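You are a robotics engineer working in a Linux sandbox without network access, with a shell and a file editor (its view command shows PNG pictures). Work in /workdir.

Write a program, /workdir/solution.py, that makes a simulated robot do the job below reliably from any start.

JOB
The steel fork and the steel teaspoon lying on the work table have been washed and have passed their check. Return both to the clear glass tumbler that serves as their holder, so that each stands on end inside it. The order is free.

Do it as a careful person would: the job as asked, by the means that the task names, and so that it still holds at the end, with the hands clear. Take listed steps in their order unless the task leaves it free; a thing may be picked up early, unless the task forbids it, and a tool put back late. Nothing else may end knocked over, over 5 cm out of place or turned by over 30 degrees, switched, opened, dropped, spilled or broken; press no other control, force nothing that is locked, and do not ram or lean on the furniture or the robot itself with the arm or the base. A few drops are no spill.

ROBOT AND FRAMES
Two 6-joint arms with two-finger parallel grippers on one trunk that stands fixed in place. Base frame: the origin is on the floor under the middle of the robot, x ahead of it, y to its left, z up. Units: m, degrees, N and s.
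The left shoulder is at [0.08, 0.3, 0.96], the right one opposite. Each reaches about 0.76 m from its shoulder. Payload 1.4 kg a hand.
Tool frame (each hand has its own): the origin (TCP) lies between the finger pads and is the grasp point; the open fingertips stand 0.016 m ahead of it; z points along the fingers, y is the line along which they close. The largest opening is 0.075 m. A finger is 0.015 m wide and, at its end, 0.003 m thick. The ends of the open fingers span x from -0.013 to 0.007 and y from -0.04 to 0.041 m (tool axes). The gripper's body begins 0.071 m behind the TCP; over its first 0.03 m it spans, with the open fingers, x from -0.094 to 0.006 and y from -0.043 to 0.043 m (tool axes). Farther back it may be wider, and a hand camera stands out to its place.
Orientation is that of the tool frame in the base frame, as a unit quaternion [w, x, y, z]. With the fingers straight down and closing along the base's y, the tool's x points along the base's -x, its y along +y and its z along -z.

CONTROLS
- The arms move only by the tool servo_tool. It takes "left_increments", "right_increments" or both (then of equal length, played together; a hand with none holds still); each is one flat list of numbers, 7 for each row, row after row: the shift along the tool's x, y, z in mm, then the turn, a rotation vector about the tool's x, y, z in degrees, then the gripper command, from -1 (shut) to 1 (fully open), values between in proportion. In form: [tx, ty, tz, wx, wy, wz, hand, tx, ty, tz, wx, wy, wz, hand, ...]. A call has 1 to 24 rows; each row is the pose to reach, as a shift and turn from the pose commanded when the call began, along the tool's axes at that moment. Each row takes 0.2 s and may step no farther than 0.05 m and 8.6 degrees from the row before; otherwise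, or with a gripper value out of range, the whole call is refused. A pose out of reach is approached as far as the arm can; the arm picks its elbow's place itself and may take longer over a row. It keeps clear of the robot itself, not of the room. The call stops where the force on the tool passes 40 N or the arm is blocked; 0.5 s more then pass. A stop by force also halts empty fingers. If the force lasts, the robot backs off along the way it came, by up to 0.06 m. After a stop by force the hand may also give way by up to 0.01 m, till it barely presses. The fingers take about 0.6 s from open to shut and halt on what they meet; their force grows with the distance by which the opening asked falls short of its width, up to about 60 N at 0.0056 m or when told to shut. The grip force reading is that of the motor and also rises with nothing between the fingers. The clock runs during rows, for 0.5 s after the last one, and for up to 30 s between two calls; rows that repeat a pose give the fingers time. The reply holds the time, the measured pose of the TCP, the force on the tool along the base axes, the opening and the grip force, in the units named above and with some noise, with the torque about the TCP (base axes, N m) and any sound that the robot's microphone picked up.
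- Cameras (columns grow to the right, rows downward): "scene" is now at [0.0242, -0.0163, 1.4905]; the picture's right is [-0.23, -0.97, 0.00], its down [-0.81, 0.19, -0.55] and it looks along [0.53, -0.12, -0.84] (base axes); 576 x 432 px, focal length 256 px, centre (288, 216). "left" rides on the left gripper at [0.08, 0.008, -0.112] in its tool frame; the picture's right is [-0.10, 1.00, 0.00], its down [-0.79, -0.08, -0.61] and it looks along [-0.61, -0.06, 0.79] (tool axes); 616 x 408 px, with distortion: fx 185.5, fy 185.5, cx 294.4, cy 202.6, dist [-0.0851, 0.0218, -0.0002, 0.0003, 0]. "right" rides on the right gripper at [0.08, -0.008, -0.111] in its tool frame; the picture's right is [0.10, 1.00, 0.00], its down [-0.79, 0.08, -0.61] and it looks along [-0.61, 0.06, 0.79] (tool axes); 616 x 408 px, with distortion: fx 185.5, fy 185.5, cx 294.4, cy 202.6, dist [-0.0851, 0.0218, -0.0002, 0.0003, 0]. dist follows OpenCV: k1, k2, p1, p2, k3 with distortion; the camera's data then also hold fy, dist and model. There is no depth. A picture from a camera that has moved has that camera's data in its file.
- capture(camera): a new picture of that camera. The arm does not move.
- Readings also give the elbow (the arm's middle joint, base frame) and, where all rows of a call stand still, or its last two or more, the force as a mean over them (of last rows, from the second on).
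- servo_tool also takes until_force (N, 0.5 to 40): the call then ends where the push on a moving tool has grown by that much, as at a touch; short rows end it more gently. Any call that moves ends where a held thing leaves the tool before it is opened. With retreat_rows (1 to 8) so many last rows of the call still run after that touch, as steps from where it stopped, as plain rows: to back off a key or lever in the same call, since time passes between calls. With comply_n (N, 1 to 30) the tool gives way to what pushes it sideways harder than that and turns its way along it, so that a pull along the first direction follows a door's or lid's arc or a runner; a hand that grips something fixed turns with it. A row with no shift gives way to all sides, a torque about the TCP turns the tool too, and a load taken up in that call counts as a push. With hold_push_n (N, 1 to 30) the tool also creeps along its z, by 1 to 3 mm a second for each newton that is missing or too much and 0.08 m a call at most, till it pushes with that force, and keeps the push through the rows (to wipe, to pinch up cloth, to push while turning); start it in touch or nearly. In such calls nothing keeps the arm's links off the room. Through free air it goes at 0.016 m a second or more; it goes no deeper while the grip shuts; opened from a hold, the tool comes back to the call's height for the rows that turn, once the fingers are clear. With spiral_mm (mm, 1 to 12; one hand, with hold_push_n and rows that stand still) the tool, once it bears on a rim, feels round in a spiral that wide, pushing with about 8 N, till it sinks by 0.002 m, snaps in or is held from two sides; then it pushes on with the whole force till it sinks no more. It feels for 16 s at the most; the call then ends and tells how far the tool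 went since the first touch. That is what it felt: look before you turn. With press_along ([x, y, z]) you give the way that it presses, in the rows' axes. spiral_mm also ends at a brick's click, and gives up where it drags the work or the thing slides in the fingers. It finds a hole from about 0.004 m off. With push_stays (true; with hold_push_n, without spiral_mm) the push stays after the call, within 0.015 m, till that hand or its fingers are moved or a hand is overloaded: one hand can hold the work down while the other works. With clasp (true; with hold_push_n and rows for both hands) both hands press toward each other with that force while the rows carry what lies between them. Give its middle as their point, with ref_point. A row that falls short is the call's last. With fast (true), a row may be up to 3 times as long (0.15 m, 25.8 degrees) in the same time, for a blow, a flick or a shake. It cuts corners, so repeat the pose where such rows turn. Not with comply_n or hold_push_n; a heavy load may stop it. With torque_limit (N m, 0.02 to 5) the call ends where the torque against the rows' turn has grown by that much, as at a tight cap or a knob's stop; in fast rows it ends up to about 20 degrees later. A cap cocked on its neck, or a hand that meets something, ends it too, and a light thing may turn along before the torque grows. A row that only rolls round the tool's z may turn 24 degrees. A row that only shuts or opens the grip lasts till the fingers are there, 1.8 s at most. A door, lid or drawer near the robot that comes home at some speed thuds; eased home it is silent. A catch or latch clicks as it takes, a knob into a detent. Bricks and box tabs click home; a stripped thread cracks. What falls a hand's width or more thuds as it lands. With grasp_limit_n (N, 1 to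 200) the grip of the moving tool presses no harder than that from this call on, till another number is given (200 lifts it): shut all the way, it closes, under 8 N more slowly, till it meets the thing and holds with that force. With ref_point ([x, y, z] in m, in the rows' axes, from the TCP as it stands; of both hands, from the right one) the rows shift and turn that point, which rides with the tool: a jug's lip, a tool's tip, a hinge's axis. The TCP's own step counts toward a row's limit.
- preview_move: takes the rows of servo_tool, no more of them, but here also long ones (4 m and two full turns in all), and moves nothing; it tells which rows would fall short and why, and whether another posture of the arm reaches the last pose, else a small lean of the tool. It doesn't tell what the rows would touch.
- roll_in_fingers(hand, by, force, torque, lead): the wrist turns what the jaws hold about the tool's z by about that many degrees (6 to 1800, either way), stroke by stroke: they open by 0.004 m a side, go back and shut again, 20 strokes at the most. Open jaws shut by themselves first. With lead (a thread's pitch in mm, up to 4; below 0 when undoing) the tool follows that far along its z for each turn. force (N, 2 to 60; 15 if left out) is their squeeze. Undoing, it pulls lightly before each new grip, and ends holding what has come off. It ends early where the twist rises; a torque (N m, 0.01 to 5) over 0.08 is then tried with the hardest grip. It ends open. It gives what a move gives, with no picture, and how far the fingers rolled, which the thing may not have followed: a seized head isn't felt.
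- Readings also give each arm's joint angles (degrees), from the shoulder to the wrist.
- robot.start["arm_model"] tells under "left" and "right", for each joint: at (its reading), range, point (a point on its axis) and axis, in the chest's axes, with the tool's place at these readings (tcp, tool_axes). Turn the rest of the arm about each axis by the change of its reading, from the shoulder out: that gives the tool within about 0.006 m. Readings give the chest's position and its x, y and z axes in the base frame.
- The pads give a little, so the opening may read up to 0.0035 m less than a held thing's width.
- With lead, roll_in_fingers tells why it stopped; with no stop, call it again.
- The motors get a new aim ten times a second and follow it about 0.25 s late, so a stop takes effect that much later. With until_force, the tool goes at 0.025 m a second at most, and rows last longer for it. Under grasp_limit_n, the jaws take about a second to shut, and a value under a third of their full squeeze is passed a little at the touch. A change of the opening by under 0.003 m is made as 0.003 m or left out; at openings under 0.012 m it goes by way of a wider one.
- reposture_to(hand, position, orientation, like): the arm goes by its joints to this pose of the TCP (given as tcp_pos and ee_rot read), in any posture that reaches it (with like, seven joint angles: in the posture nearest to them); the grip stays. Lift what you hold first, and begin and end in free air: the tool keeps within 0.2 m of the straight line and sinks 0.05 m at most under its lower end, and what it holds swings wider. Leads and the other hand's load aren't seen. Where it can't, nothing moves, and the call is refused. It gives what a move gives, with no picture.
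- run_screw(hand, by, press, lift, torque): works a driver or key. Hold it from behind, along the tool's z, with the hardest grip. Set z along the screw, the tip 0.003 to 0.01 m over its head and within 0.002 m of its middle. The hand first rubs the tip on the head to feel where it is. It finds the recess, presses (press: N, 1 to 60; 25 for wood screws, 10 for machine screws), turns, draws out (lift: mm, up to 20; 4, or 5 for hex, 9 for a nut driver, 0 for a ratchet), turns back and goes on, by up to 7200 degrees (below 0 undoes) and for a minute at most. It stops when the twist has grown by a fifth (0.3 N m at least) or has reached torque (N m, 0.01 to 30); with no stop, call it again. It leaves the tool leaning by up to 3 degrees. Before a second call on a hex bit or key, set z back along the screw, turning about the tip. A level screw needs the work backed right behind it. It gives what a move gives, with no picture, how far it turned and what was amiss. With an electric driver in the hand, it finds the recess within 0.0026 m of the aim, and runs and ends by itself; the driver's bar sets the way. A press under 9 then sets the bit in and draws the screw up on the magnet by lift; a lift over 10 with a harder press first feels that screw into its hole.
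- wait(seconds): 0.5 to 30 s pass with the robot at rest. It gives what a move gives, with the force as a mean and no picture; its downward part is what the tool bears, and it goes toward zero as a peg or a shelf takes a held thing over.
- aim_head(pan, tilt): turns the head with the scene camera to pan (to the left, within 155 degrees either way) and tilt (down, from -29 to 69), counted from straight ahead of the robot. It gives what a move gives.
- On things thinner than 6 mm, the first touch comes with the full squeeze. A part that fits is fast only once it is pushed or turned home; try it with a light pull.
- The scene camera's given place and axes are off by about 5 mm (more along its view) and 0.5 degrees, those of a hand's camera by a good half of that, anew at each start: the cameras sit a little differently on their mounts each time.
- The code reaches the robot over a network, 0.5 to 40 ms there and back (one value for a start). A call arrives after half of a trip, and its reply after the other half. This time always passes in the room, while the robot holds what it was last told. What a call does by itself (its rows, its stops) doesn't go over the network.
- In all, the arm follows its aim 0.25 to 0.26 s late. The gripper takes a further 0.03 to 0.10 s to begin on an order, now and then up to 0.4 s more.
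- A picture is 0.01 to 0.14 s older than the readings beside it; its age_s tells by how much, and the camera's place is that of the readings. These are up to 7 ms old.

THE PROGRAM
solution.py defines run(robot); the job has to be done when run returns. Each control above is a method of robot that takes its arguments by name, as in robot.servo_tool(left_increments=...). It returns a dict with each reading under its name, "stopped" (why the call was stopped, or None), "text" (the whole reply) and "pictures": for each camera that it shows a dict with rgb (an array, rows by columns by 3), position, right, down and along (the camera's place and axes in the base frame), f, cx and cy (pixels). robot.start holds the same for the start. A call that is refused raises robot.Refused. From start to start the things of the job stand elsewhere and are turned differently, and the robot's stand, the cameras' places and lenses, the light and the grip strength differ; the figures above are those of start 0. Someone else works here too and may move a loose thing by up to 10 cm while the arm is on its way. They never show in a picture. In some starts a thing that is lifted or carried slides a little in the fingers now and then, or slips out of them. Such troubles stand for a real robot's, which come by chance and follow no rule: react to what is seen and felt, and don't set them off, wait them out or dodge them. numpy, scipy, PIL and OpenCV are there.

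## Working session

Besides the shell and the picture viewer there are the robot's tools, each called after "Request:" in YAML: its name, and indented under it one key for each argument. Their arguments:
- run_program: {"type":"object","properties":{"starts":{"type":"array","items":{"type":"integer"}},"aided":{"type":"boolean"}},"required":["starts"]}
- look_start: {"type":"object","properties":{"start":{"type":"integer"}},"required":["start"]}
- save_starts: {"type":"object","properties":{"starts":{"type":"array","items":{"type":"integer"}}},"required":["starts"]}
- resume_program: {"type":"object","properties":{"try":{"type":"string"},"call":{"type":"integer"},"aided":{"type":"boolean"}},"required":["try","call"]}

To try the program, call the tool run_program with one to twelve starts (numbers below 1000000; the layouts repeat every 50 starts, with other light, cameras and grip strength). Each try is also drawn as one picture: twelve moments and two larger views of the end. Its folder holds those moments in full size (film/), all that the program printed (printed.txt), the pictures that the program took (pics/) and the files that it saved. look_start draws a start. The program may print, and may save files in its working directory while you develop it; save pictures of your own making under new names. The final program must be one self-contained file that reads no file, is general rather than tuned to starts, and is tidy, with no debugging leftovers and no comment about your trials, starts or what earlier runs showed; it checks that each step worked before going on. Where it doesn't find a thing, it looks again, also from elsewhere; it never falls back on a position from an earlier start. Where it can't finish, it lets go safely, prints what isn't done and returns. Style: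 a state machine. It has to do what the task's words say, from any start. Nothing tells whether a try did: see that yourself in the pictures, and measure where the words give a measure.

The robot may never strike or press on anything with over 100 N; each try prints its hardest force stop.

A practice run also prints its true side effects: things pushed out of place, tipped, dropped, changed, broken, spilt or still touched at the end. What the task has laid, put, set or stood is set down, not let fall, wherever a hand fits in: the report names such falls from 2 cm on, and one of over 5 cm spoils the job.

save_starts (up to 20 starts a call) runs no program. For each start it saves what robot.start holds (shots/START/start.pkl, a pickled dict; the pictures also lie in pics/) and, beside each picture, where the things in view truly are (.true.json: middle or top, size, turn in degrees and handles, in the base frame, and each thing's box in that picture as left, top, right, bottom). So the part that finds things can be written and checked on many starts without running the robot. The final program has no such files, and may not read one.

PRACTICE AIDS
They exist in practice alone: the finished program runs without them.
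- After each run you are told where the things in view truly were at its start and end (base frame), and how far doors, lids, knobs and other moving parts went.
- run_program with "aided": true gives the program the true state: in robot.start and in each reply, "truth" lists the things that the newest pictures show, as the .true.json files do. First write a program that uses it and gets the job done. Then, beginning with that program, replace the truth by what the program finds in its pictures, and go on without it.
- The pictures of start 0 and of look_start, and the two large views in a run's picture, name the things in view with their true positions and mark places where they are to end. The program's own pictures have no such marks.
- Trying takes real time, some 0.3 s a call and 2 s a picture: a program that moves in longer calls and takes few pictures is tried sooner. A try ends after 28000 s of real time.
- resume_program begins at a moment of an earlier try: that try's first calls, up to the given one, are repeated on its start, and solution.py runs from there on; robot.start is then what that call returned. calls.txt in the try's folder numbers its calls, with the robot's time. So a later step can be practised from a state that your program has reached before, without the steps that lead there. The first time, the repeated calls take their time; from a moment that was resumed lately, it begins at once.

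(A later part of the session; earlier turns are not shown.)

Request:
run_program:
  starts: [51,52,54,56,59,60,61,62,63,64,65,66]
  aided: true

```text
start 51: the program ran to its end; ended at 209 s after 119 calls; force stops 0; side effects: none; picture: runs/019_start51/film.png
truly, at the start (base frame, m): fork middle [0.469, 0.033, 0.911], turned 19.0 degrees; tumbler top [0.736, -0.029, 0.912], turned -67.0 degrees; teaspoon middle [0.408, -0.141, 0.907], turned -43.0 degrees; cutlery drawer middle [0.556, 0.077, 0.768], slid to 0.0 (shut 0.0, open 0.34); utensil drawer middle [0.556, -0.5, 0.768], slid to 0.0 (shut 0.0, open 0.34)
truly, at the end (base frame, m): fork middle [0.759, -0.005, 0.993], turned -145.0 degrees; tumbler top [0.736, -0.029, 0.912], turned -67.0 degrees; teaspoon middle [0.757, -0.027, 0.971], turned -129.0 degrees
truly, parts that move: cutlery drawer slides from 0 (shut) to 340 (open) mm: 0 at the start, 0 to 0 on the way, 0 at the end; utensil drawer slides from 0 (shut) to 340 (open) mm: 0 at the start, 0 to 0 on the way, 0 at the end; wire clamp lever turns from 0 (shut) to 155 (open) degrees: -0 at the start, -0 to -0 on the way, -0 at the end; wooden jar lid turns from 0 (shut) to 125 (open) degrees: -0 at the start, -0 to -0 on the way, -0 at the end
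Setback in step 'pinch': the right hand was stopped: stopped in row 6 (right hand): the held thing left the tool; the commanded pose is now the measured one
The teaspoon stands in the glass.
The fork stands in the glass.

start 52: the program ran to its end; ended at 105 s after 66 calls; force stops 0; side effects: none; picture: runs/019_start52/film.png
truly, at the start (base frame, m): fork middle [0.482, 0.266, 0.911], turned -75.0 degrees; tumbler top [0.543, -0.05, 0.912], turned 87.0 degrees; teaspoon middle [0.374, -0.078, 0.907], turned 108.0 degrees; utensil drawer middle [0.506, -0.5, 0.768], slid to 0.0 (shut 0.0, open 0.34); cutlery drawer middle [0.506, 0.077, 0.768], slid to 0.0 (shut 0.0, open 0.34); tumbler middle [0.543, -0.05, 0.946], turned 87.0 degrees
truly, at the end (base frame, m): fork middle [0.566, -0.07, 0.99], turned 140.0 degrees; tumbler top [0.543, -0.05, 0.912], turned 87.0 degrees; teaspoon middle [0.568, -0.064, 0.975], turned -160.0 degrees; utensil drawer middle [0.506, -0.5, 0.768], slid to 0.0 (shut 0.0, open 0.34)
truly, parts that move: utensil drawer slides from 0 (shut) to 340 (open) mm: 0 at the start, 0 to 0 on the way, 0 at the end; cutlery drawer slides from 0 (shut) to 340 (open) mm: 0 at the start, 0 to 0 on the way, 0 at the end; wire clamp lever turns from 0 (shut) to 155 (open) degrees: -0 at the start, -0 to -0 on the way, -0 at the end; wire clamp bow slides from 0 (shut) to 9 (open) mm: 1.5 at the start, 1.5 to 1.5 on the way, 1.5 at the end; wire clamp loop turns from 0 (shut) to 235 (open) degrees: -0.3 at the start, -0.3 to -0.3 on the way, -0.3 at the end; wooden jar lid turns from 0 (shut) to 125 (open) degrees: -0 at the start, -0 to -0 on the way, -0 at the end
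Setback in step 'approach': the teaspoon is not where it was seen
The teaspoon stands in the glass.
The fork stands in the glass.

start 54: the program ran to its end; ended at 139 s after 85 calls; force stops 0; side effects: none; picture: runs/019_start54/film.png
truly, at the start (base frame, m): fork middle [0.45, 0.186, 0.911], turned -55.0 degrees; tumbler top [0.606, 0.1, 0.912], turned -65.0 degrees; teaspoon middle [0.488, -0.129, 0.907], turned -84.0 degrees; cutlery drawer middle [0.506, 0.127, 0.768], slid to 0.0 (shut 0.0, open 0.34); tumbler middle [0.606, 0.1, 0.946], turned -65.0 degrees; utensil drawer middle [0.506, -0.45, 0.768], slid to 0.0 (shut 0.0, open 0.34)
truly, at the end (base frame, m): fork middle [0.636, 0.093, 0.99], turned 168.0 degrees; tumbler top [0.606, 0.1, 0.912], turned -65.0 degrees; teaspoon middle [0.634, 0.106, 0.976], turned -114.0 degrees; utensil drawer middle [0.506, -0.45, 0.768], slid to 0.0 (shut 0.0, open 0.34)
truly, parts that move: cutlery drawer slides from 0 (shut) to 340 (open) mm: 0 at the start, 0 to 0 on the way, 0 at the end; utensil drawer slides from 0 (shut) to 340 (open) mm: 0 at the start, 0 to 0 on the way, 0 at the end; wire clamp lever turns from 0 (shut) to 155 (open) degrees: -0 at the start, -0 to -0 on the way, -0 at the end; wire clamp bow slides from 0 (shut) to 9 (open) mm: 1.5 at the start, 1.5 to 1.5 on the way, 1.5 at the end; wooden jar lid turns from 0 (shut) to 125 (open) degrees: -0 at the start, -0 to -0 on the way, -0 at the end
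The teaspoon stands in the glass.
The fork stands in the glass.

start 56: the program ran to its end; ended at 118 s after 67 calls; force stops 0; side effects: none; picture: runs/019_start56/film.png
truly, at the start (base frame, m): fork middle [0.342, 0.126, 0.911], turned -129.0 degrees; tumbler top [0.73, -0.08, 0.912], turned -118.0 degrees; teaspoon middle [0.4, -0.217, 0.907], turned 83.0 degrees; utensil drawer middle [0.506, -0.5, 0.768], slid to 0.0 (shut 0.0, open 0.34); cutlery drawer middle [0.506, 0.077, 0.768], slid to 0.0 (shut 0.0, open 0.34)
truly, at the end (base frame, m): fork middle [0.759, -0.092, 0.99], turned 157.0 degrees; tumbler top [0.73, -0.08, 0.912], turned -118.0 degrees; teaspoon middle [0.76, -0.084, 0.977], turned -147.0 degrees; utensil drawer middle [0.506, -0.5, 0.768], slid to 0.0 (shut 0.0, open 0.34)
truly, parts that move: utensil drawer slides from 0 (shut) to 340 (open) mm: 0 at the start, 0 to 0 on the way, 0 at the end; cutlery drawer slides from 0 (shut) to 340 (open) mm: 0 at the start, 0 to 0 on the way, 0 at the end; wire clamp lever turns from 0 (shut) to 155 (open) degrees: -0 at the start, -0 to -0 on the way, -0 at the end; wire clamp bow slides from 0 (shut) to 9 (open) mm: 1.5 at the start, 1.5 to 1.5 on the way, 1.5 at the end; wooden jar lid turns from 0 (shut) to 125 (open) degrees: -0 at the start, -0 to -0 on the way, -0 at the end; wire clamp loop turns from 0 (shut) to 235 (open) degrees: -0.3 at the start, -0.3 to -0.3 on the way, -0.3 at the end
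Setback in step 'approach': the teaspoon is not where it was seen
The teaspoon stands in the glass.
The fork stands in the glass.

start 59: the program ran to its end; ended at 213 s after 120 calls; force stops 0; side effects: none; picture: runs/019_start59/film.png
truly, at the start (base frame, m): fork middle [0.49, 0.082, 0.911], turned 87.0 degrees; tumbler top [0.702, 0.081, 0.912], turned 99.0 degrees; teaspoon middle [0.554, -0.089, 0.907], turned 154.0 degrees; utensil drawer middle [0.606, -0.5, 0.768], slid to 0.0 (shut 0.0, open 0.34); cutlery drawer middle [0.606, 0.077, 0.768], slid to 0.0 (shut 0.0, open 0.34)
truly, at the end (base frame, m): fork middle [0.729, 0.066, 0.99], turned 153.0 degrees; tumbler top [0.702, 0.081, 0.912], turned 99.0 degrees; teaspoon middle [0.729, 0.07, 0.975], turned -152.0 degrees
truly, parts that move: utensil drawer slides from 0 (shut) to 340 (open) mm: 0 at the start, 0 to 0 on the way, 0 at the end; cutlery drawer slides from 0 (shut) to 340 (open) mm: 0 at the start, 0 to 0 on the way, 0 at the end; wire clamp lever turns from 0 (shut) to 155 (open) degrees: -0 at the start, -0 to -0 on the way, -0 at the end; wooden jar lid turns from 0 (shut) to 125 (open) degrees: -0 at the start, -0 to -0 on the way, -0 at the end; wire clamp bow slides from 0 (shut) to 9 (open) mm: 1.5 at the start, 1.5 to 1.5 on the way, 1.5 at the end; wire clamp loop turns from 0 (shut) to 235 (open) degrees: -0.3 at the start, -0.3 to -0.3 on the way, -0.3 at the end
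Setback in step 'sight': the right hand was stopped: stopped in row 22 (right hand): the held thing left the tool; the commanded pose is now the measured one
The teaspoon stands in the glass.
The fork stands in the glass.

start 60: the program ran to its end; ended at 142 s after 83 calls; force stops 0; side effects: none; picture: runs/019_start60/film.png
truly, at the start (base frame, m): fork middle [0.497, 0.114, 0.911], turned 37.0 degrees; tumbler top [0.698, 0.114, 0.912], turned -107.0 degrees; teaspoon middle [0.499, -0.169, 0.907], turned 97.0 degrees; cutlery drawer middle [0.506, 0.127, 0.768], slid to 0.0 (shut 0.0, open 0.34); utensil drawer middle [0.506, -0.45, 0.768], slid to 0.0 (shut 0.0, open 0.34); tumbler middle [0.698, 0.114, 0.946], turned -107.0 degrees
truly, at the end (base frame, m): fork middle [0.725, 0.103, 0.992], turned 159.0 degrees; tumbler top [0.698, 0.114, 0.912], turned -107.0 degrees; teaspoon middle [0.725, 0.104, 0.975], turned 112.0 degrees; utensil drawer middle [0.506, -0.45, 0.768], slid to 0.0 (shut 0.0, open 0.34)
truly, parts that move: cutlery drawer slides from 0 (shut) to 340 (open) mm: 0 at the start, 0 to 0 on the way, 0 at the end; utensil drawer slides from 0 (shut) to 340 (open) mm: 0 at the start, 0 to 0 on the way, 0 at the end; wire clamp lever turns from 0 (shut) to 155 (open) degrees: -0 at the start, -0 to -0 on the way, -0 at the end; wire clamp bow slides from 0 (shut) to 9 (open) mm: 1.5 at the start, 1.5 to 1.5 on the way, 1.5 at the end; wooden jar lid turns from 0 (shut) to 125 (open) degrees: -0 at the start, -0 to -0 on the way, -0 at the end; wire clamp loop turns from 0 (shut) to 235 (open) degrees: -0.3 at the start, -0.3 to -0.3 on the way, -0.3 at the end
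The teaspoon stands in the glass.
The fork stands in the glass.

start 61: the program ran to its end; ended at 184 s after 113 calls; force stops 0; side effects: none; picture: runs/019_start61/film.png
truly, at the start (base frame, m): fork middle [0.459, 0.101, 0.911], turned -6.0 degrees; tumbler top [0.572, -0.036, 0.912], turned 112.0 degrees; teaspoon middle [0.398, -0.055, 0.907], turned 159.0 degrees; cutlery drawer middle [0.506, 0.127, 0.768], slid to 0.0 (shut 0.0, open 0.34); utensil drawer middle [0.506, -0.45, 0.768], slid to 0.0 (shut 0.0, open 0.34); tumbler middle [0.572, -0.036, 0.946], turned 112.0 degrees
truly, at the end (base frame, m): fork middle [0.589, -0.063, 0.991], turned 131.0 degrees; teaspoon middle [0.597, -0.028, 0.973], turned -112.0 degrees; utensil drawer middle [0.506, -0.45, 0.768], slid to 0.0 (shut 0.0, open 0.34)
truly, parts that move: cutlery drawer slides from 0 (shut) to 340 (open) mm: 0 at the start, 0 to 0 on the way, 0 at the end; utensil drawer slides from 0 (shut) to 340 (open) mm: 0 at the start, 0 to 0 on the way, 0 at the end; wire clamp lever turns from 0 (shut) to 155 (open) degrees: -0 at the start, -0 to -0 on the way, -0 at the end; wire clamp bow slides from 0 (shut) to 9 (open) mm: 1.5 at the start, 1.5 to 1.5 on the way, 1.5 at the end; wooden jar lid turns from 0 (shut) to 125 (open) degrees: -0 at the start, -0 to -0 on the way, -0 at the end
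Setback in step 'approach': the teaspoon is not where it was seen
Setback in step 'sight': the right hand was stopped: stopped in row 5 (right hand): the held thing left the tool; the commanded pose is now the measured one
The teaspoon stands in the glass.
The fork stands in the glass.

start 62: the program ran to its end; ended at 210 s after 121 calls; force stops 0; side effects: none; picture: runs/019_start62/film.png
truly, at the start (base frame, m): fork middle [0.488, 0.146, 0.911], turned -159.0 degrees; tumbler top [0.709, 0.026, 0.912], turned -48.0 degrees; teaspoon middle [0.509, -0.023, 0.907], turned 127.0 degrees; cutlery drawer middle [0.556, 0.127, 0.768], slid to 0.0 (shut 0.0, open 0.34); utensil drawer middle [0.556, -0.45, 0.768], slid to 0.0 (shut 0.0, open 0.34)
truly, at the end (base frame, m): fork middle [0.739, 0.013, 0.99], turned 155.0 degrees; tumbler top [0.71, 0.026, 0.912], turned -48.0 degrees; teaspoon middle [0.739, 0.021, 0.975], turned -137.0 degrees; utensil drawer middle [0.556, -0.45, 0.768], slid to 0.0 (shut 0.0, open 0.34)
truly, parts that move: cutlery drawer slides from 0 (shut) to 340 (open) mm: 0 at the start, 0 to 0 on the way, 0 at the end; utensil drawer slides from 0 (shut) to 340 (open) mm: 0 at the start, 0 to 0 on the way, 0 at the end; wire clamp lever turns from 0 (shut) to 155 (open) degrees: -0 at the start, -0 to -0 on the way, -0 at the end; wooden jar lid turns from 0 (shut) to 125 (open) degrees: -0 at the start, -0 to -0 on the way, -0 at the end; wire clamp loop turns from 0 (shut) to 235 (open) degrees: -0.3 at the start, -0.3 to -0.3 on the way, -0.3 at the end; wire clamp bow slides from 0 (shut) to 9 (open) mm: 1.5 at the start, 1.5 to 1.5 on the way, 1.5 at the end
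Setback in step 'approach': the teaspoon is not where it was seen
Setback in step 'sight': the left hand was stopped: stopped in row 6 (left hand): the held thing left the tool; the commanded pose is now the measured one
The teaspoon stands in the glass.
The fork stands in the glass.

start 63: the program ran to its end; ended at 139 s after 82 calls; force stops 0; side effects: none; picture: runs/019_start63/film.png
truly, at the start (base frame, m): fork middle [0.411, 0.077, 0.911], turned -120.0 degrees; tumbler top [0.614, 0.146, 0.912], turned -104.0 degrees; teaspoon middle [0.525, 0.004, 0.907], turned -84.0 degrees; tumbler middle [0.614, 0.146, 0.946], turned -104.0 degrees; cutlery drawer middle [0.506, 0.127, 0.768], slid to 0.0 (shut 0.0, open 0.34); utensil drawer middle [0.506, -0.45, 0.768], slid to 0.0 (shut 0.0, open 0.34)
truly, at the end (base frame, m): fork middle [0.644, 0.14, 0.991], turned 168.0 degrees; teaspoon middle [0.643, 0.144, 0.976], turned -134.0 degrees; utensil drawer middle [0.506, -0.45, 0.768], slid to 0.0 (shut 0.0, open 0.34)
truly, parts that move: cutlery drawer slides from 0 (shut) to 340 (open) mm: 0 at the start, 0 to 0 on the way, 0 at the end; utensil drawer slides from 0 (shut) to 340 (open) mm: 0 at the start, 0 to 0 on the way, 0 at the end; wire clamp lever turns from 0 (shut) to 155 (open) degrees: -0 at the start, -0 to -0 on the way, -0 at the end; wire clamp bow slides from 0 (shut) to 9 (open) mm: 1.5 at the start, 1.5 to 1.5 on the way, 1.5 at the end; wooden jar lid turns from 0 (shut) to 125 (open) degrees: -0 at the start, -0 to -0 on the way, -0 at the end; wire clamp loop turns from 0 (shut) to 235 (open) degrees: -0.3 at the start, -0.3 to -0.3 on the way, -0.3 at the end
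Setback in step 'sight': the left hand was stopped: stopped in row 6 (left hand): the held thing left the tool; the commanded pose is now the measured one
The teaspoon stands in the glass.
The fork stands in the glass.

start 64: the program ran to its end; ended at 106 s after 64 calls; force stops 0; side effects: none; picture: runs/019_start64/film.png
truly, at the start (base frame, m): fork middle [0.35, 0.243, 0.911], turned 51.0 degrees; tumbler top [0.549, 0.105, 0.912], turned 172.0 degrees; teaspoon middle [0.466, -0.073, 0.907], turned -141.0 degrees; tumbler middle [0.549, 0.105, 0.946], turned 172.0 degrees; utensil drawer middle [0.506, -0.5, 0.768], slid to 0.0 (shut 0.0, open 0.34); cutlery drawer middle [0.506, 0.077, 0.768], slid to 0.0 (shut 0.0, open 0.34)
truly, at the end (base frame, m): fork middle [0.578, 0.092, 0.991], turned 149.0 degrees; tumbler top [0.549, 0.105, 0.912], turned 172.0 degrees; teaspoon middle [0.558, 0.114, 0.967], turned -147.0 degrees; utensil drawer middle [0.506, -0.5, 0.768], slid to 0.0 (shut 0.0, open 0.34)
truly, parts that move: utensil drawer slides from 0 (shut) to 340 (open) mm: 0 at the start, 0 to 0 on the way, 0 at the end; cutlery drawer slides from 0 (shut) to 340 (open) mm: 0 at the start, 0 to 0 on the way, 0 at the end; wire clamp lever turns from 0 (shut) to 155 (open) degrees: -0 at the start, -0 to -0 on the way, -0 at the end; wire clamp bow slides from 0 (shut) to 9 (open) mm: 1.5 at the start, 1.5 to 1.5 on the way, 1.5 at the end; wooden jar lid turns from 0 (shut) to 125 (open) degrees: -0 at the start, -0 to -0 on the way, -0 at the end
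The teaspoon stands in the glass.
The fork stands in the glass.

start 65: the program ran to its end; ended at 579 s after 285 calls; force stops 0; side effects: none; picture: runs/019_start65/film.png
truly, at the start (base frame, m): fork middle [0.427, 0.056, 0.911], turned -72.0 degrees; tumbler top [0.761, -0.084, 0.912], turned 2.0 degrees; teaspoon middle [0.595, -0.109, 0.907], turned 42.0 degrees; cutlery drawer middle [0.556, 0.077, 0.768], slid to 0.0 (shut 0.0, open 0.34); utensil drawer middle [0.556, -0.5, 0.768], slid to 0.0 (shut 0.0, open 0.34)
truly, at the end (base frame, m): fork middle [0.431, -0.002, 0.911], turned -89.0 degrees; tumbler top [0.761, -0.084, 0.912], turned 3.0 degrees; teaspoon middle [0.774, -0.081, 0.968], turned 179.0 degrees; utensil drawer middle [0.556, -0.5, 0.768], slid to 0.0 (shut 0.0, open 0.34)
truly, parts that move: cutlery drawer slides from 0 (shut) to 340 (open) mm: 0 at the start, 0 to 0 on the way, 0 at the end; utensil drawer slides from 0 (shut) to 340 (open) mm: 0 at the start, 0 to 0 on the way, 0 at the end; wire clamp lever turns from 0 (shut) to 155 (open) degrees: -0 at the start, -0 to -0 on the way, -0 at the end; wooden jar lid turns from 0 (shut) to 125 (open) degrees: -0 at the start, -0 to -0 on the way, -0 at the end; wire clamp bow slides from 0 (shut) to 9 (open) mm: 1.5 at the start, 1.5 to 1.5 on the way, 1.5 at the end; wire clamp loop turns from 0 (shut) to 235 (open) degrees: -0.3 at the start, -0.3 to -0.3 on the way, -0.3 at the end
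Setback in step 'approach': the teaspoon is not where it was seen
Setback in step 'pinch': the teaspoon is not in the fingers
Setback in step 'plan': no hand can get at the teaspoon
Setback in step 'pinch': the teaspoon is not in the fingers
Setback in step 'approach': the teaspoon is not where it was seen
Setback in step 'approach': the teaspoon is not where it was seen
Setback in step 'pinch': the fork is not where it was seen
Setback in step 'pinch': the fork is not where it was seen
Setback in step 'pinch': the fork is not where it was seen
The teaspoon stands in the glass.
Not done: the fork is not in the glass.

start 66: the program ran to its end; ended at 162 s after 93 calls; force stops 0; side effects: none; picture: runs/019_start66/film.png
truly, at the start (base frame, m): fork middle [0.494, 0.064, 0.911], turned 140.0 degrees; tumbler top [0.733, -0.176, 0.912], turned 101.0 degrees; teaspoon middle [0.438, -0.217, 0.907], turned 113.0 degrees; utensil drawer middle [0.606, -0.55, 0.768], slid to 0.0 (shut 0.0, open 0.34); cutlery drawer middle [0.606, 0.027, 0.768], slid to 0.0 (shut 0.0, open 0.34); tumbler middle [0.733, -0.176, 0.946], turned 101.0 degrees
truly, at the end (base frame, m): fork middle [0.758, -0.157, 0.991], turned -150.0 degrees; tumbler top [0.733, -0.176, 0.912], turned 101.0 degrees; teaspoon middle [0.754, -0.184, 0.972], turned -152.0 degrees
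truly, parts that move: utensil drawer slides from 0 (shut) to 340 (open) mm: 0 at the start, 0 to 0 on the way, 0 at the end; cutlery drawer slides from 0 (shut) to 340 (open) mm: 0 at the start, 0 to 0 on the way, 0 at the end; wire clamp lever turns from 0 (shut) to 155 (open) degrees: -0 at the start, -0 to -0 on the way, -0 at the end; wire clamp bow slides from 0 (shut) to 9 (open) mm: 1.5 at the start, 1.5 to 1.5 on the way, 1.5 at the end; wooden jar lid turns from 0 (shut) to 125 (open) degrees: -0 at the start, -0 to -0 on the way, -0 at the end; wire clamp loop turns from 0 (shut) to 235 (open) degrees: -0.3 at the start, -0.3 to -0.3 on the way, -0.3 at the end
Setback in step 'approach': the teaspoon is not where it was seen
The teaspoon stands in the glass.
The fork stands in the glass.
```

```bash
cd /workdir && cut -c1-190 runs/019_start65/trace.txt
```

```text
rise call 0 t 0   
survey call 2 t 4   
    look scene call 6 
      find_rim 0.81 [10 -2]
      find_lying teaspoon 0.53 at [ 0.605 -0.11   0.907] hd 43 err [10 -1  0] yaw 42.0 tilt 0 z [0.9, 0.914]
      find_lying fork 0.75 at [0.433 0.054 0.911] hd -72 err [ 6 -2  0] yaw -72.0 tilt 0 z [0.9, 0.922]
      find_lying teaspoon 0.53 at [ 0.605 -0.11   0.907] hd 43 err [10 -1  0] yaw 42.0 tilt 0 z [0.9, 0.914]
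plan call 6 t 12   
      grasp right z [ 0.5  -0.15 -0.85] side -1 lay (array([ 0.46, -0.18,  0.9 ]), 90) 0.9s
approach call 6 t 12   
    look right call 8 
      find_near teaspoon 0.20 at [ 0.667 -0.084  0.905] hd -144 err [ 22 -44  -2] yaw 43.0 tilt 0 z [0.9, 0.914]
  SETBACK Setback('the teaspoon is not where it was seen')
recover call 8 t 18   
survey call 8 t 18   
    look scene call 11 
      find_rim 0.83 [10 -2]
      find_lying teaspoon 0.71 at [ 0.652 -0.042  0.907] hd 44 err [ 7 -2  0] yaw 43.0 tilt 0 z [0.9, 0.914]
      find_lying fork 0.76 at [0.433 0.054 0.911] hd -72 err [ 6 -2  0] yaw -72.0 tilt 0 z [0.9, 0.922]
      find_lying teaspoon 0.71 at [ 0.652 -0.042  0.907] hd 44 err [ 7 -2  0] yaw 43.0 tilt 0 z [0.9, 0.914]
plan call 11 t 25   
      grasp right z [ 0.64 -0.26 -0.72] side -1 lay (array([ 0.43, -0.15,  0.9 ]), 90) 0.9s
approach call 11 t 25   
    look right call 14 
      find_near teaspoon 0.57 at [ 0.645 -0.03   0.905] hd -133 err [ 0 10 -2] yaw 43.0 tilt 0 z [0.9, 0.914]
plan call 14 t 33   
      grasp right z [-0.64  0.38 -0.66] side 1 lay (array([ 0.46, -0.21,  0.9 ]), -120) 0.9s
approach call 14 t 33   
    look right call 16 
      find_near teaspoon 0.57 at [ 0.646 -0.032  0.913] hd 46 err [1 8 6] yaw 43.0 tilt 5 z [0.899, 0.915]
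plan call 16 t 38   
      grasp right z [ 0.64 -0.26 -0.72] side -1 lay (array([ 0.43, -0.15,  0.9 ]), 90) 0.9s
approach call 16 t 38   
    look right call 18 
      find_near teaspoon 0.61 at [ 0.649 -0.033  0.912] hd 46 err [4 7 5] yaw 43.0 tilt 5 z [0.899, 0.915]
pinch call 18 t 42   
    look right call 23 
      find_near teaspoon 0.51 at [ 0.637 -0.043  0.923] hd 45 err [-8 -3 16] yaw 43.0 tilt 5 z [0.899, 0.915]
    look right call 31 
      find_near teaspoon 0.43 at [ 0.64  -0.035  0.915] hd 46 err [-5  5  8] yaw 43.0 tilt 5 z [0.899, 0.915]
  SETBACK Setback('the teaspoon is not in the fingers')
recover call 33 t 61 gap 0.0  
survey call 34 t 63   
    look scene call 37 
      find_rim 0.82 [10 -2]
      find_lying teaspoon 0.82 at [ 0.659 -0.048  0.907] hd 44 err [ 7 -3  0] yaw 44.0 tilt 18 z [0.896, 0.919]
      find_lying fork 0.76 at [0.433 0.054 0.911] hd -72 err [ 6 -2  0] yaw -72.0 tilt 0 z [0.9, 0.922]
      find_lying fork 0.76 at [0.433 0.054 0.911] hd -72 err [ 6 -2  0] yaw -72.0 tilt 0 z [0.9, 0.922]
plan call 37 t 70   
      grasp right z [ 0.64 -0.26 -0.72] side -1 lay (array([ 0.43, -0.15,  0.9 ]), 90) 1.0s
approach call 37 t 70   
    look right call 40 
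      find_near teaspoon 0.35 at [ 0.693 -0.007  0.903] hd -133 err [40 34 -4] yaw 44.0 tilt 13 z [0.897, 0.918]
plan call 40 t 78   
  SETBACK Setback('no hand can get at the teaspoon')
recover call 40 t 78   
survey call 40 t 78   
    look scene call 44 
      find_rim 0.82 [10 -1]
      find_lying teaspoon 0.73 at [ 0.663 -0.042  0.907] hd 45 err [11  0  0] yaw 44.0 tilt 13 z [0.897, 0.918]
      find_lying fork 0.76 at [0.433 0.054 0.911] hd -72 err [ 6 -2  0] yaw -72.0 tilt 0 z [0.9, 0.922]
      find_lying teaspoon 0.73 at [ 0.663 -0.042  0.907] hd 45 err [11  0  0] yaw 44.0 tilt 13 z [0.897, 0.918]
plan call 44 t 87   
      grasp right z [ 0.64 -0.38 -0.66] side -1 lay (array([ 0.43, -0.15,  0.9 ]), 90) 1.2s
approach call 44 t 87   
    look right call 47 
      find_near teaspoon 0.60 at [ 0.652 -0.033  0.904] hd -131 err [ 0  9 -3] yaw 44.0 tilt 13 z [0.897, 0.918]
plan call 47 t 95   
      grasp right z [-0.64  0.38 -0.66] side 1 lay (array([ 0.46, -0.21,  0.9 ]), -120) 1.2s
approach call 47 t 95   
    look right call 49 
      find_near teaspoon 0.64 at [ 0.653 -0.033  0.912] hd 51 err [1 9 5] yaw 44.0 tilt 13 z [0.897, 0.918]
plan call 49 t 98   
      grasp right z [ 0.64 -0.26 -0.72] side -1 lay (array([ 0.43, -0.15,  0.9 ]), 90) 1.3s
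approach call 49 t 98   
    look right call 51 
      find_near teaspoon 0.44 at [ 0.667 -0.027  0.921] hd 51 err [15 15 14] yaw 44.0 tilt 13 z [0.897, 0.918]
plan call 51 t 104   
      grasp right z [ 0.64 -0.38 -0.66] side -1 lay (array([ 0.43, -0.15,  0.9 ]), 90) 1.2s
approach call 51 t 104   
    look right call 53 
      find_near teaspoon 0.56 at [ 0.654 -0.038  0.908] hd 46 err [-2  7  1] yaw 45.0 tilt 18 z [0.896, 0.919]
pinch call 53 t 107   
    look right call 58 
      find_near teaspoon 0.51 at [ 0.637 -0.053  0.931] hd 45 err [-19  -8  24] yaw 45.0 tilt 18 z [0.896, 0.919]
    look right call 66 
      find_near teaspoon 0.40 at [ 0.641 -0.051  0.923] hd 42 err [-15  -6  16] yaw 45.0 tilt 18 z [0.896, 0.919]
  SETBACK Setback('the teaspoon is not in the fingers')
recover call 68 t 125 gap 0.0  
survey call 69 t 127   
    look scene call 72 
      find_rim 0.82 [10 -2]
      find_lying teaspoon 0.71 at [ 0.664 -0.047  0.907] hd 46 err [ 8 -3  0] yaw 46.0 tilt 5 z [0.899, 0.915]
      find_lying fork 0.76 at [0.433 0.054 0.911] hd -72 err [ 6 -2  0] yaw -72.0 tilt 0 z [0.9, 0.922]
      find_lying teaspoon 0.71 at [ 0.664 -0.047  0.907] hd 46 err [ 8 -3  0] yaw 46.0 tilt 5 z [0.899, 0.915]
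plan call 72 t 133   
      grasp right z [ 0.64 -0.38 -0.66] side -1 lay (array([ 0.43, -0.15,  0.9 ]), 90) 1.3s
approach call 72 t 133   
    look right call 75 
      find_near teaspoon 0.45 at [ 0.657 -0.036  0.903] hd -131 err [ 1  8 -4] yaw 46.0 tilt 5 z [0.899, 0.915]
plan call 75 t 142   
      grasp right z [-0.64  0.38 -0.66] side 1 lay (array([ 0.46, -0.21,  0.9 ]), -120) 1.2s
approach call 75 t 142   
    look right call 77 
      find_near teaspoon 0.55 at [ 0.658 -0.036  0.918] hd 49 err [ 4  9 11] yaw 46.0 tilt 0 z [0.9, 0.914]
plan call 77 t 147   
      grasp right z [ 0.64 -0.26 -0.72] side -1 lay (array([ 0.43, -0.15,  0.9 ]), 90) 1.2s
approach call 77 t 147   
    look right call 79 
      find_near teaspoon 0.25 at [0.709 0.004 0.904] hd -127 err [55 49 -3] yaw 46.0 tilt 0 z [0.9, 0.914]
  SETBACK Setback('the teaspoon is not where it was seen')
recover call 79 t 152   
survey call 79 t 152   
    look scene call 83 
      find_rim 0.82 [10 -2]
      find_lying teaspoon 0.66 at [ 0.664 -0.046  0.907] hd 46 err [10 -1  0] yaw 46.0 tilt 0 z [0.9, 0.914]
      find_lying fork 0.76 at [0.433 0.054 0.911] hd -72 err [ 6 -2  0] yaw -72.0 tilt 0 z [0.9, 0.922]
      find_lying teaspoon 0.66 at [ 0.664 -0.046  0.907] hd 46 err [10 -1  0] yaw 46.0 tilt 0 z [0.9, 0.914]
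plan call 83 t 160   
      grasp right z [ 0.64 -0.38 -0.66] side -1 lay (array([ 0.43, -0.15,  0.9 ]), 90) 1.4s
approach call 83 t 160   
    look right call 86 
      find_near teaspoon 0.51 at [ 0.653 -0.039  0.907] hd -132 err [-1  6  0] yaw 46.0 tilt 0 z [0.9, 0.914]
plan call 86 t 169   
      grasp right z [-0.64  0.38 -0.66] side 1 lay (array([ 0.46, -0.21,  0.9 ]), -120) 1.3s
approach call 86 t 169   
    look right call 88 
      find_near teaspoon 0.59 at [ 0.656 -0.036  0.912] hd 51 err [2 9 5] yaw 46.0 tilt 0 z [0.9, 0.914]
plan call 88 t 172   
      grasp right z [ 0.64 -0.26 -0.72] side -1 lay (array([ 0.43, -0.15,  0.9 ]), 90) 1.2s
approach call 88 t 172   
    look right call 90 
      find_near teaspoon 0.29 at [ 0.682 -0.024  0.914] hd 48 err [28 21  7] yaw 46.0 tilt 0 z [0.9, 0.914]
  SETBACK Setback('the teaspoon is not where it was seen')
recover call 90 t 177   
survey call 90 t 177   
    look scene call 94 
      find_rim 0.82 [10 -1]
      find_lying teaspoon 0.67 at [ 0.664 -0.046  0.907] hd 46 err [10 -1  0] yaw 46.0 tilt 0 z [0.9, 0.914]
      find_lying fork 0.77 at [0.433 0.054 0.911] hd -72 err [ 6 -2  0] yaw -72.0 tilt 0 z [0.9, 0.922]
      find_lying teaspoon 0.67 at [ 0.664 -0.046  0.907] hd 46 err [10 -1  0] yaw 46.0 tilt 0 z [0.9, 0.914]
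plan call 94 t 184   
      grasp right z [ 0.64 -0.38 -0.66] side -1 lay (array([ 0.43, -0.15,  0.9 ]), 90) 1.2s
approach call 94 t 184   
    look right call 97 
      find_near teaspoon 0.55 at [ 0.654 -0.037  0.904] hd -132 err [ 0  8 -3] yaw 46.0 tilt 0 z [0.9, 0.914]
plan call 97 t 193   
      grasp right z [-0.64  0.38 -0.66] side 1 lay (array([ 0.46, -0.21,  0.9 ]), -120) 1.2s
approach call 97 t 193   
    look right call 99 
      find_near teaspoon 0.50 at [ 0.659 -0.036  0.909] hd 49 err [5 9 2] yaw 46.0 tilt 0 z [0.9, 0.914]
plan call 99 t 198   
      grasp right z [ 0.64 -0.38 -0.66] side -1 lay (array([ 0.43, -0.15,  0.9 ]), 90) 1.2s
approach call 99 t 198   
    look right call 101 
      find_near teaspoon 0.57 at [ 0.652 -0.042  0.915] hd 50 err [-2  3  8] yaw 46.0 tilt 0 z [0.9, 0.914]
pinch call 101 t 201   
    look right call 106 
      find_near teaspoon 0.58 at [ 0.635 -0.057  0.932] hd 48 err [-19 -12  25] yaw 46.0 tilt 0 z [0.9, 0.914]
    look right call 114 
      find_near teaspoon 0.40 at [ 0.623 -0.069  0.92 ] hd -134 err [-31 -24  13] yaw 46.0 tilt 0 z [0.9, 0.914]
plan call 115 t 217   
      grasp right z [-0.64  0.13 -0.75] side 1 lay (array([ 0.46, -0.21,  0.9 ]), -120) 1.2s
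approach call 115 t 217   
    look right call 117 
      find_near teaspoon 0.43 at [ 0.65  -0.043  0.917] hd 51 err [-4  2 10] yaw 46.0 tilt 0 z [0.9, 0.914]
plan call 117 t 220   
      grasp right z [ 0.64 -0.26 -0.72] side -1 lay (array([ 0.43, -0.15,  0.9 ]), 90) 1.2s
approach call 117 t 220   
    look right call 119 
      find_near teaspoon 0.55 at [ 0.652 -0.038  0.915] hd 50 err [-2  7  8] yaw 46.0 tilt 0 z [0.9, 0.914]
pinch call 119 t 226   
    look right call 124 
      find_near teaspoon 0.49 at [ 0.646 -0.047  0.923] hd 48 err [-8 -2 16] yaw 46.0 tilt 0 z [0.9, 0.914]
    look right call 131 
      find_near teaspoon 0.45 at [ 0.639 -0.052  0.926] hd 49 err [-15  -7  19] yaw 46.0 tilt 0 z [0.9, 0.914]
lay call 133 t 244 gap 2.0  
survey call 138 t 253   
    look scene call 142 
      find_rim 0.81 [10 -2]
      find_lying teaspoon 0.74 at [ 0.44  -0.138  0.907] hd 116 err [ 8 -3  0] yaw 114.0 tilt 13 z [0.897, 0.918]
      find_lying fork 0.76 at [0.433 0.054 0.911] hd -72 err [ 6 -2  0] yaw -72.0 tilt 0 z [0.9, 0.922]
      find_lying teaspoon 0.74 at [ 0.44  -0.138  0.907] hd 116 err [ 8 -3  0] yaw 114.0 tilt 13 z [0.897, 0.918]
plan call 142 t 261   
      grasp right z [-0.12  0.   -0.99] side 1 lay None 0.0s
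approach call 142 t 261   
    look right call 144 
      find_near teaspoon 0.74 at [ 0.428 -0.121  0.915] hd 119 err [-4 14  8] yaw 114.0 tilt 13 z [0.897, 0.918]
pinch call 144 t 266   
    look right call 150 
      find_near teaspoon 0.74 at [ 0.428 -0.123  0.914] hd 120 err [-4 12  7] yaw 114.0 tilt 13 z [0.897, 0.918]
sight call 152 t 276 gap 6.2  
    look right call 154 
      sight_rim 0.65 give [1.2 5.2 2.2] glass [-16  -3]
insert call 154 t 281 gap 6.2 true-model(ahead,left,up) [1 2 2] z [1.014, 1.14] tilt 56 lag -2 cost 1.0
    look scene call 157 true-model(ahead,left,up) [-2  6  4] z [1.028, 1.168] tilt 82 lag 7
      find_rim 0.82 [10 -2]
      find_rim 0.82 [10 -2]
release call 163 t 296 gap 6.2 true-model(ahead,left,up) [-1  4  3] z [0.909, 1.048] tilt 75 lag -4 
survey call 167 t 305   
    look scene call 170 
      find_rim 0.88 [10  0]
      find_standing teaspoon 0.64 at [ 0.785 -0.082  0.968] hd -180 err [11 -1  0] yaw 179.0 tilt 54 z [0.906, 1.029]
      find_lying teaspoon 0.48 at [0.424 0.073 0.907] hd -75 err [-350  154  -61] yaw 179.0 tilt 54 z [0.906, 1.029]
      find_lying fork 0.76 at [0.433 0.054 0.911] hd -72 err [ 6 -2  0] yaw -72.0 tilt 0 z [0.9, 0.922]
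      find_lying teaspoon 0.16 at [0.416 0.039 0.907] hd -80 err [-358  120  -61] yaw 179.0 tilt 54 z [0.906, 1.029]
plan call 170 t 311   
      grasp right z [-0.34  0.13 -0.93] side 1 lay None 0.0s
approach call 170 t 311   
    look right call 173 
      find_near fork 0.55 at [0.425 0.073 0.919] hd -69 err [-2 17  8] yaw -72.0 tilt 0 z [0.9, 0.922]
pinch call 173 t 321   
    look right call 180 
      find_near fork 0.44 at [0.416 0.087 0.922] hd -68 err [-11  31  11] yaw -72.0 tilt 0 z [0.9, 0.922]
plan call 181 t 338   
      grasp left z [ 0.34  0.   -0.94] side -1 lay (array([0.43, 0.  , 0.9 ]), -90) 1.4s
approach call 181 t 338   
    look left call 185 
      find_near fork 0.55 at [0.43  0.054 0.918] hd -71 err [ 3 -2  7] yaw -72.0 tilt 0 z [0.9, 0.922]
plan call 185 t 352   
      grasp right z [-0.34  0.13 -0.93] side 1 lay None 0.0s
approach call 185 t 352   
    look right call 189 
      find_near fork 0.49 at [0.422 0.073 0.92 ] hd -68 err [-5 17  9] yaw -72.0 tilt 0 z [0.9, 0.922]
pinch call 189 t 365   
    look right call 194 
      find_near fork 0.49 at [0.418 0.083 0.924] hd -68 err [-9 27 13] yaw -72.0 tilt 0 z [0.9, 0.922]
plan call 195 t 376   
      grasp left z [ 0.34  0.   -0.94] side -1 lay (array([0.43, 0.  , 0.9 ]), -90) 1.3s
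approach call 195 t 376   
    look left call 199 
      find_near fork 0.70 at [0.429 0.055 0.919] hd -73 err [ 2 -1  8] yaw -72.0 tilt 0 z [0.9, 0.922]
pinch call 199 t 390   
    look left call 206 
      find_near fork 0.67 at [0.427 0.06  0.92 ] hd -72 err [0 4 9] yaw -72.0 tilt 0 z [0.9, 0.922]
lay call 208 t 402 gap 6.6  
survey call 214 t 411   
    look scene call 218 
      find_rim 0.88 [10 -1]
      find_standing teaspoon 0.65 at [ 0.785 -0.082  0.968] hd 180 err [11 -1  0] yaw 179.0 tilt 54 z [0.906, 1.029]
      find_lying teaspoon 0.51 at [0.439 0.017 0.907] hd 103 err [-335   98  -61] yaw 179.0 tilt 54 z [0.906, 1.029]
      find_lying fork 0.79 at [ 0.439 -0.002  0.911] hd -89 err [ 7 -2  0] yaw -89.0 tilt 0 z [0.9, 0.922]
      find_lying teaspoon 0.15 at [0.649 0.32  0.907] hd -170 err [-125  400  -61] yaw 179.0 tilt 54 z [0.906, 1.029]
plan call 218 t 419   
      grasp right z [-0.34  0.   -0.94] side 1 lay None 0.0s
approach call 218 t 419   
    look right call 221 
      find_near fork 0.59 at [0.432 0.013 0.918] hd -86 err [ 0 13  7] yaw -89.0 tilt 0 z [0.9, 0.922]
pinch call 221 t 427   
    look right call 228 
      find_near fork 0.36 at [0.434 0.034 0.916] hd -89 err [ 2 34  5] yaw -89.0 tilt 0 z [0.9, 0.922]
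plan call 229 t 442   
      grasp right z [-0.34  0.13 -0.93] side 1 lay None 0.0s
approach call 229 t 442   
    look right call 231 
      find_near fork 0.45 at [0.43  0.022 0.923] hd -87 err [-2 22 12] yaw -89.0 tilt 0 z [0.9, 0.922]
pinch call 231 t 444   
    look right call 238 
      find_near fork 0.33 at [0.43  0.009 0.916] hd 88 err [-2  9  5] yaw -89.0 tilt 0 z [0.9, 0.922]
  SETBACK Setback('the fork is not where it was seen')
recover call 238 t 453   
survey call 239 t 455   
    look scene call 243 
      find_rim 0.88 [10 -1]
      find_standing teaspoon 0.64 at [ 0.786 -0.082  0.968] hd -180 err [12 -1  0] yaw 179.0 tilt 54 z [0.906, 1.029]
      find_lying teaspoon 0.52 at [0.439 0.017 0.907] hd 103 err [-335   98  -61] yaw 179.0 tilt 54 z [0.906, 1.029]
      find_lying fork 0.80 at [ 0.439 -0.003  0.911] hd -89 err [ 7 -3  0] yaw -89.0 tilt 0 z [0.9, 0.922]
      find_lying teaspoon 0.14 at [0.651 0.32  0.907] hd -170 err [-123  400  -61] yaw 179.0 tilt 54 z [0.906, 1.029]
plan call 243 t 463   
      grasp right z [-0.34  0.   -0.94] side 1 lay None 0.0s
approach call 243 t 463   
    look right call 246 
      find_near fork 0.51 at [0.431 0.018 0.916] hd -84 err [-1 18  5] yaw -89.0 tilt 0 z [0.9, 0.922]
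pinch call 246 t 471   
    look right call 253 
      find_near fork 0.34 at [0.43  0.005 0.918] hd 90 err [-1  7  7] yaw -89.0 tilt 0 z [0.9, 0.922]
  SETBACK Setback('the fork is not where it was seen')
recover call 253 t 487   
survey call 254 t 491   
    look scene call 258 
      find_rim 0.88 [10  0]
      find_standing teaspoon 0.65 at [ 0.786 -0.082  0.968] hd -180 err [12 -1  0] yaw 179.0 tilt 54 z [0.906, 1.029]
      find_lying teaspoon 0.45 at [0.435 0.019 0.907] hd -93 err [-339  100  -61] yaw 179.0 tilt 54 z [0.906, 1.029]
      find_lying fork 0.79 at [ 0.438 -0.004  0.911] hd -89 err [ 7 -2  0] yaw -89.0 tilt 0 z [0.9, 0.922]
      find_lying teaspoon 0.14 at [0.646 0.319 0.907] hd -169 err [-128  400  -61] yaw 179.0 tilt 54 z [0.906, 1.029]
plan call 258 t 498   
      grasp right z [-0.34  0.   -0.94] side 1 lay None 0.0s
approach call 258 t 498   
    look right call 261 
      find_near fork 0.64 at [0.431 0.017 0.927] hd -86 err [ 0 19 16] yaw -89.0 tilt 0 z [0.9, 0.922]
pinch call 261 t 507   
    look right call 268 
      find_near fork 0.31 at [0.431 0.001 0.924] hd 89 err [ 0  3 13] yaw -89.0 tilt 0 z [0.9, 0.922]
  SETBACK Setback('the fork is not where it was seen')
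recover call 268 t 521   
survey call 269 t 525   
    look scene call 273 
      find_rim 0.89 [10  0]
      find_standing teaspoon 0.65 at [ 0.786 -0.082  0.968] hd -180 err [12 -1  0] yaw 179.0 tilt 54 z [0.906, 1.029]
      find_lying teaspoon 0.14 at [0.649 0.32  0.907] hd -170 err [-125  400  -61] yaw 179.0 tilt 54 z [0.906, 1.029]
      find_lying fork 0.04 at [0.615 0.228 0.911] hd -86 err [184 230   0] yaw -89.0 tilt 0 z [0.9, 0.922]
      find_standing fork -0.02 at [ 0.738 -0.07   1.004] hd 15 err [307 -68  93] yaw -89.0 tilt 0 z [0.9, 0.922]
scout call 273 t 533   
    look left call 275 
      sight_rim 0.71 give [-0.7  2.3 -0.6] glass [0 5]
      find_standing teaspoon 0.50 at [ 0.774 -0.076  0.967] hd -178 err [ 0  5 -1] yaw 179.0 tilt 54 z [0.906, 1.029]
      find_lying teaspoon 0.47 at [ 0.873 -0.241  0.907] hd 132 err [  99 -160  -61] yaw 179.0 tilt 54 z [0.906, 1.029]
      find_lying fork 0.23 at [ 0.864 -0.224  0.911] hd 126 err [ 433 -222    0] yaw -89.0 tilt 0 z [0.9, 0.922]
      find_standing fork -0.13 at [ 0.778 -0.044  1.003] hd -109 err [347 -42  92] yaw -89.0 tilt 0 z [0.9, 0.922]
    look right call 278 
      sight_rim 0.66 give [3.2 4.1 3. ] glass [-13  -8]
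      find_standing teaspoon 0.33 at [ 0.761 -0.09   0.967] hd -179 err [-13  -9  -1] yaw 179.0 tilt 54 z [0.906, 1.029]
      find_lying teaspoon 0.37 at [0.586 0.241 0.907] hd -94 err [-188  322  -61] yaw 179.0 tilt 54 z [0.906, 1.029]
      find_lying fork 0.18 at [0.59  0.219 0.911] hd -89 err [159 221   0] yaw -89.0 tilt 0 z [0.9, 0.922]
      find_standing fork -0.07 at [ 0.785 -0.094  0.999] hd 173 err [354 -92  88] yaw -89.0 tilt 0 z [0.9, 0.922]
    look left call 281 
      sight_rim 0.72 give [-0.4  2.2  0.8] glass [-2  6]
      find_standing teaspoon 0.59 at [ 0.774 -0.073  0.968] hd 178 err [0 8 0] yaw 179.0 tilt 54 z [0.906, 1.029]
      find_lying teaspoon 0.44 at [ 0.839 -0.205  0.907] hd 143 err [  65 -124  -61] yaw 179.0 tilt 54 z [0.906, 1.029]
      find_lying fork 0.22 at [ 0.832 -0.197  0.911] hd 140 err [ 401 -194    0] yaw -89.0 tilt 0 z [0.9, 0.922]
      find_standing fork -0.13 at [ 0.795 -0.068  1.007] hd -131 err [364 -66  96] yaw -89.0 tilt 0 z [0.9, 0.922]
    look right call 284 
      sight_rim 0.65 give [3.2 3.9 4.2] glass [-11  -7]
      find_standing teaspoon 0.40 at [ 0.764 -0.089  0.967] hd 178 err [-10  -8  -1] yaw 179.0 tilt 54 z [0.906, 1.029]
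      find_lying teaspoon 0.36 at [0.595 0.262 0.907] hd -97 err [-179  342  -61] yaw 179.0 tilt 54 z [0.906, 1.029]
      find_lying fork 0.18 at [0.597 0.237 0.911] hd -93 err [166 239   0] yaw -89.0 tilt 0 z [0.9, 0.922]
      find_standing fork -0.07 at [ 0.787 -0.095  0.999] hd 167 err [356 -93  88] yaw -89.0 tilt 0 z [0.9, 0.922]
plan call 285 t 578   
finish call 285 t 578   
report call 285 t 578   
END 285 578.5 [('fork', array([-330,   82,  -81]), [0.9, 0.922], 0), ('teaspoon', array([ 13,   3, -24]), [0.906, 1.029], 54)]
```

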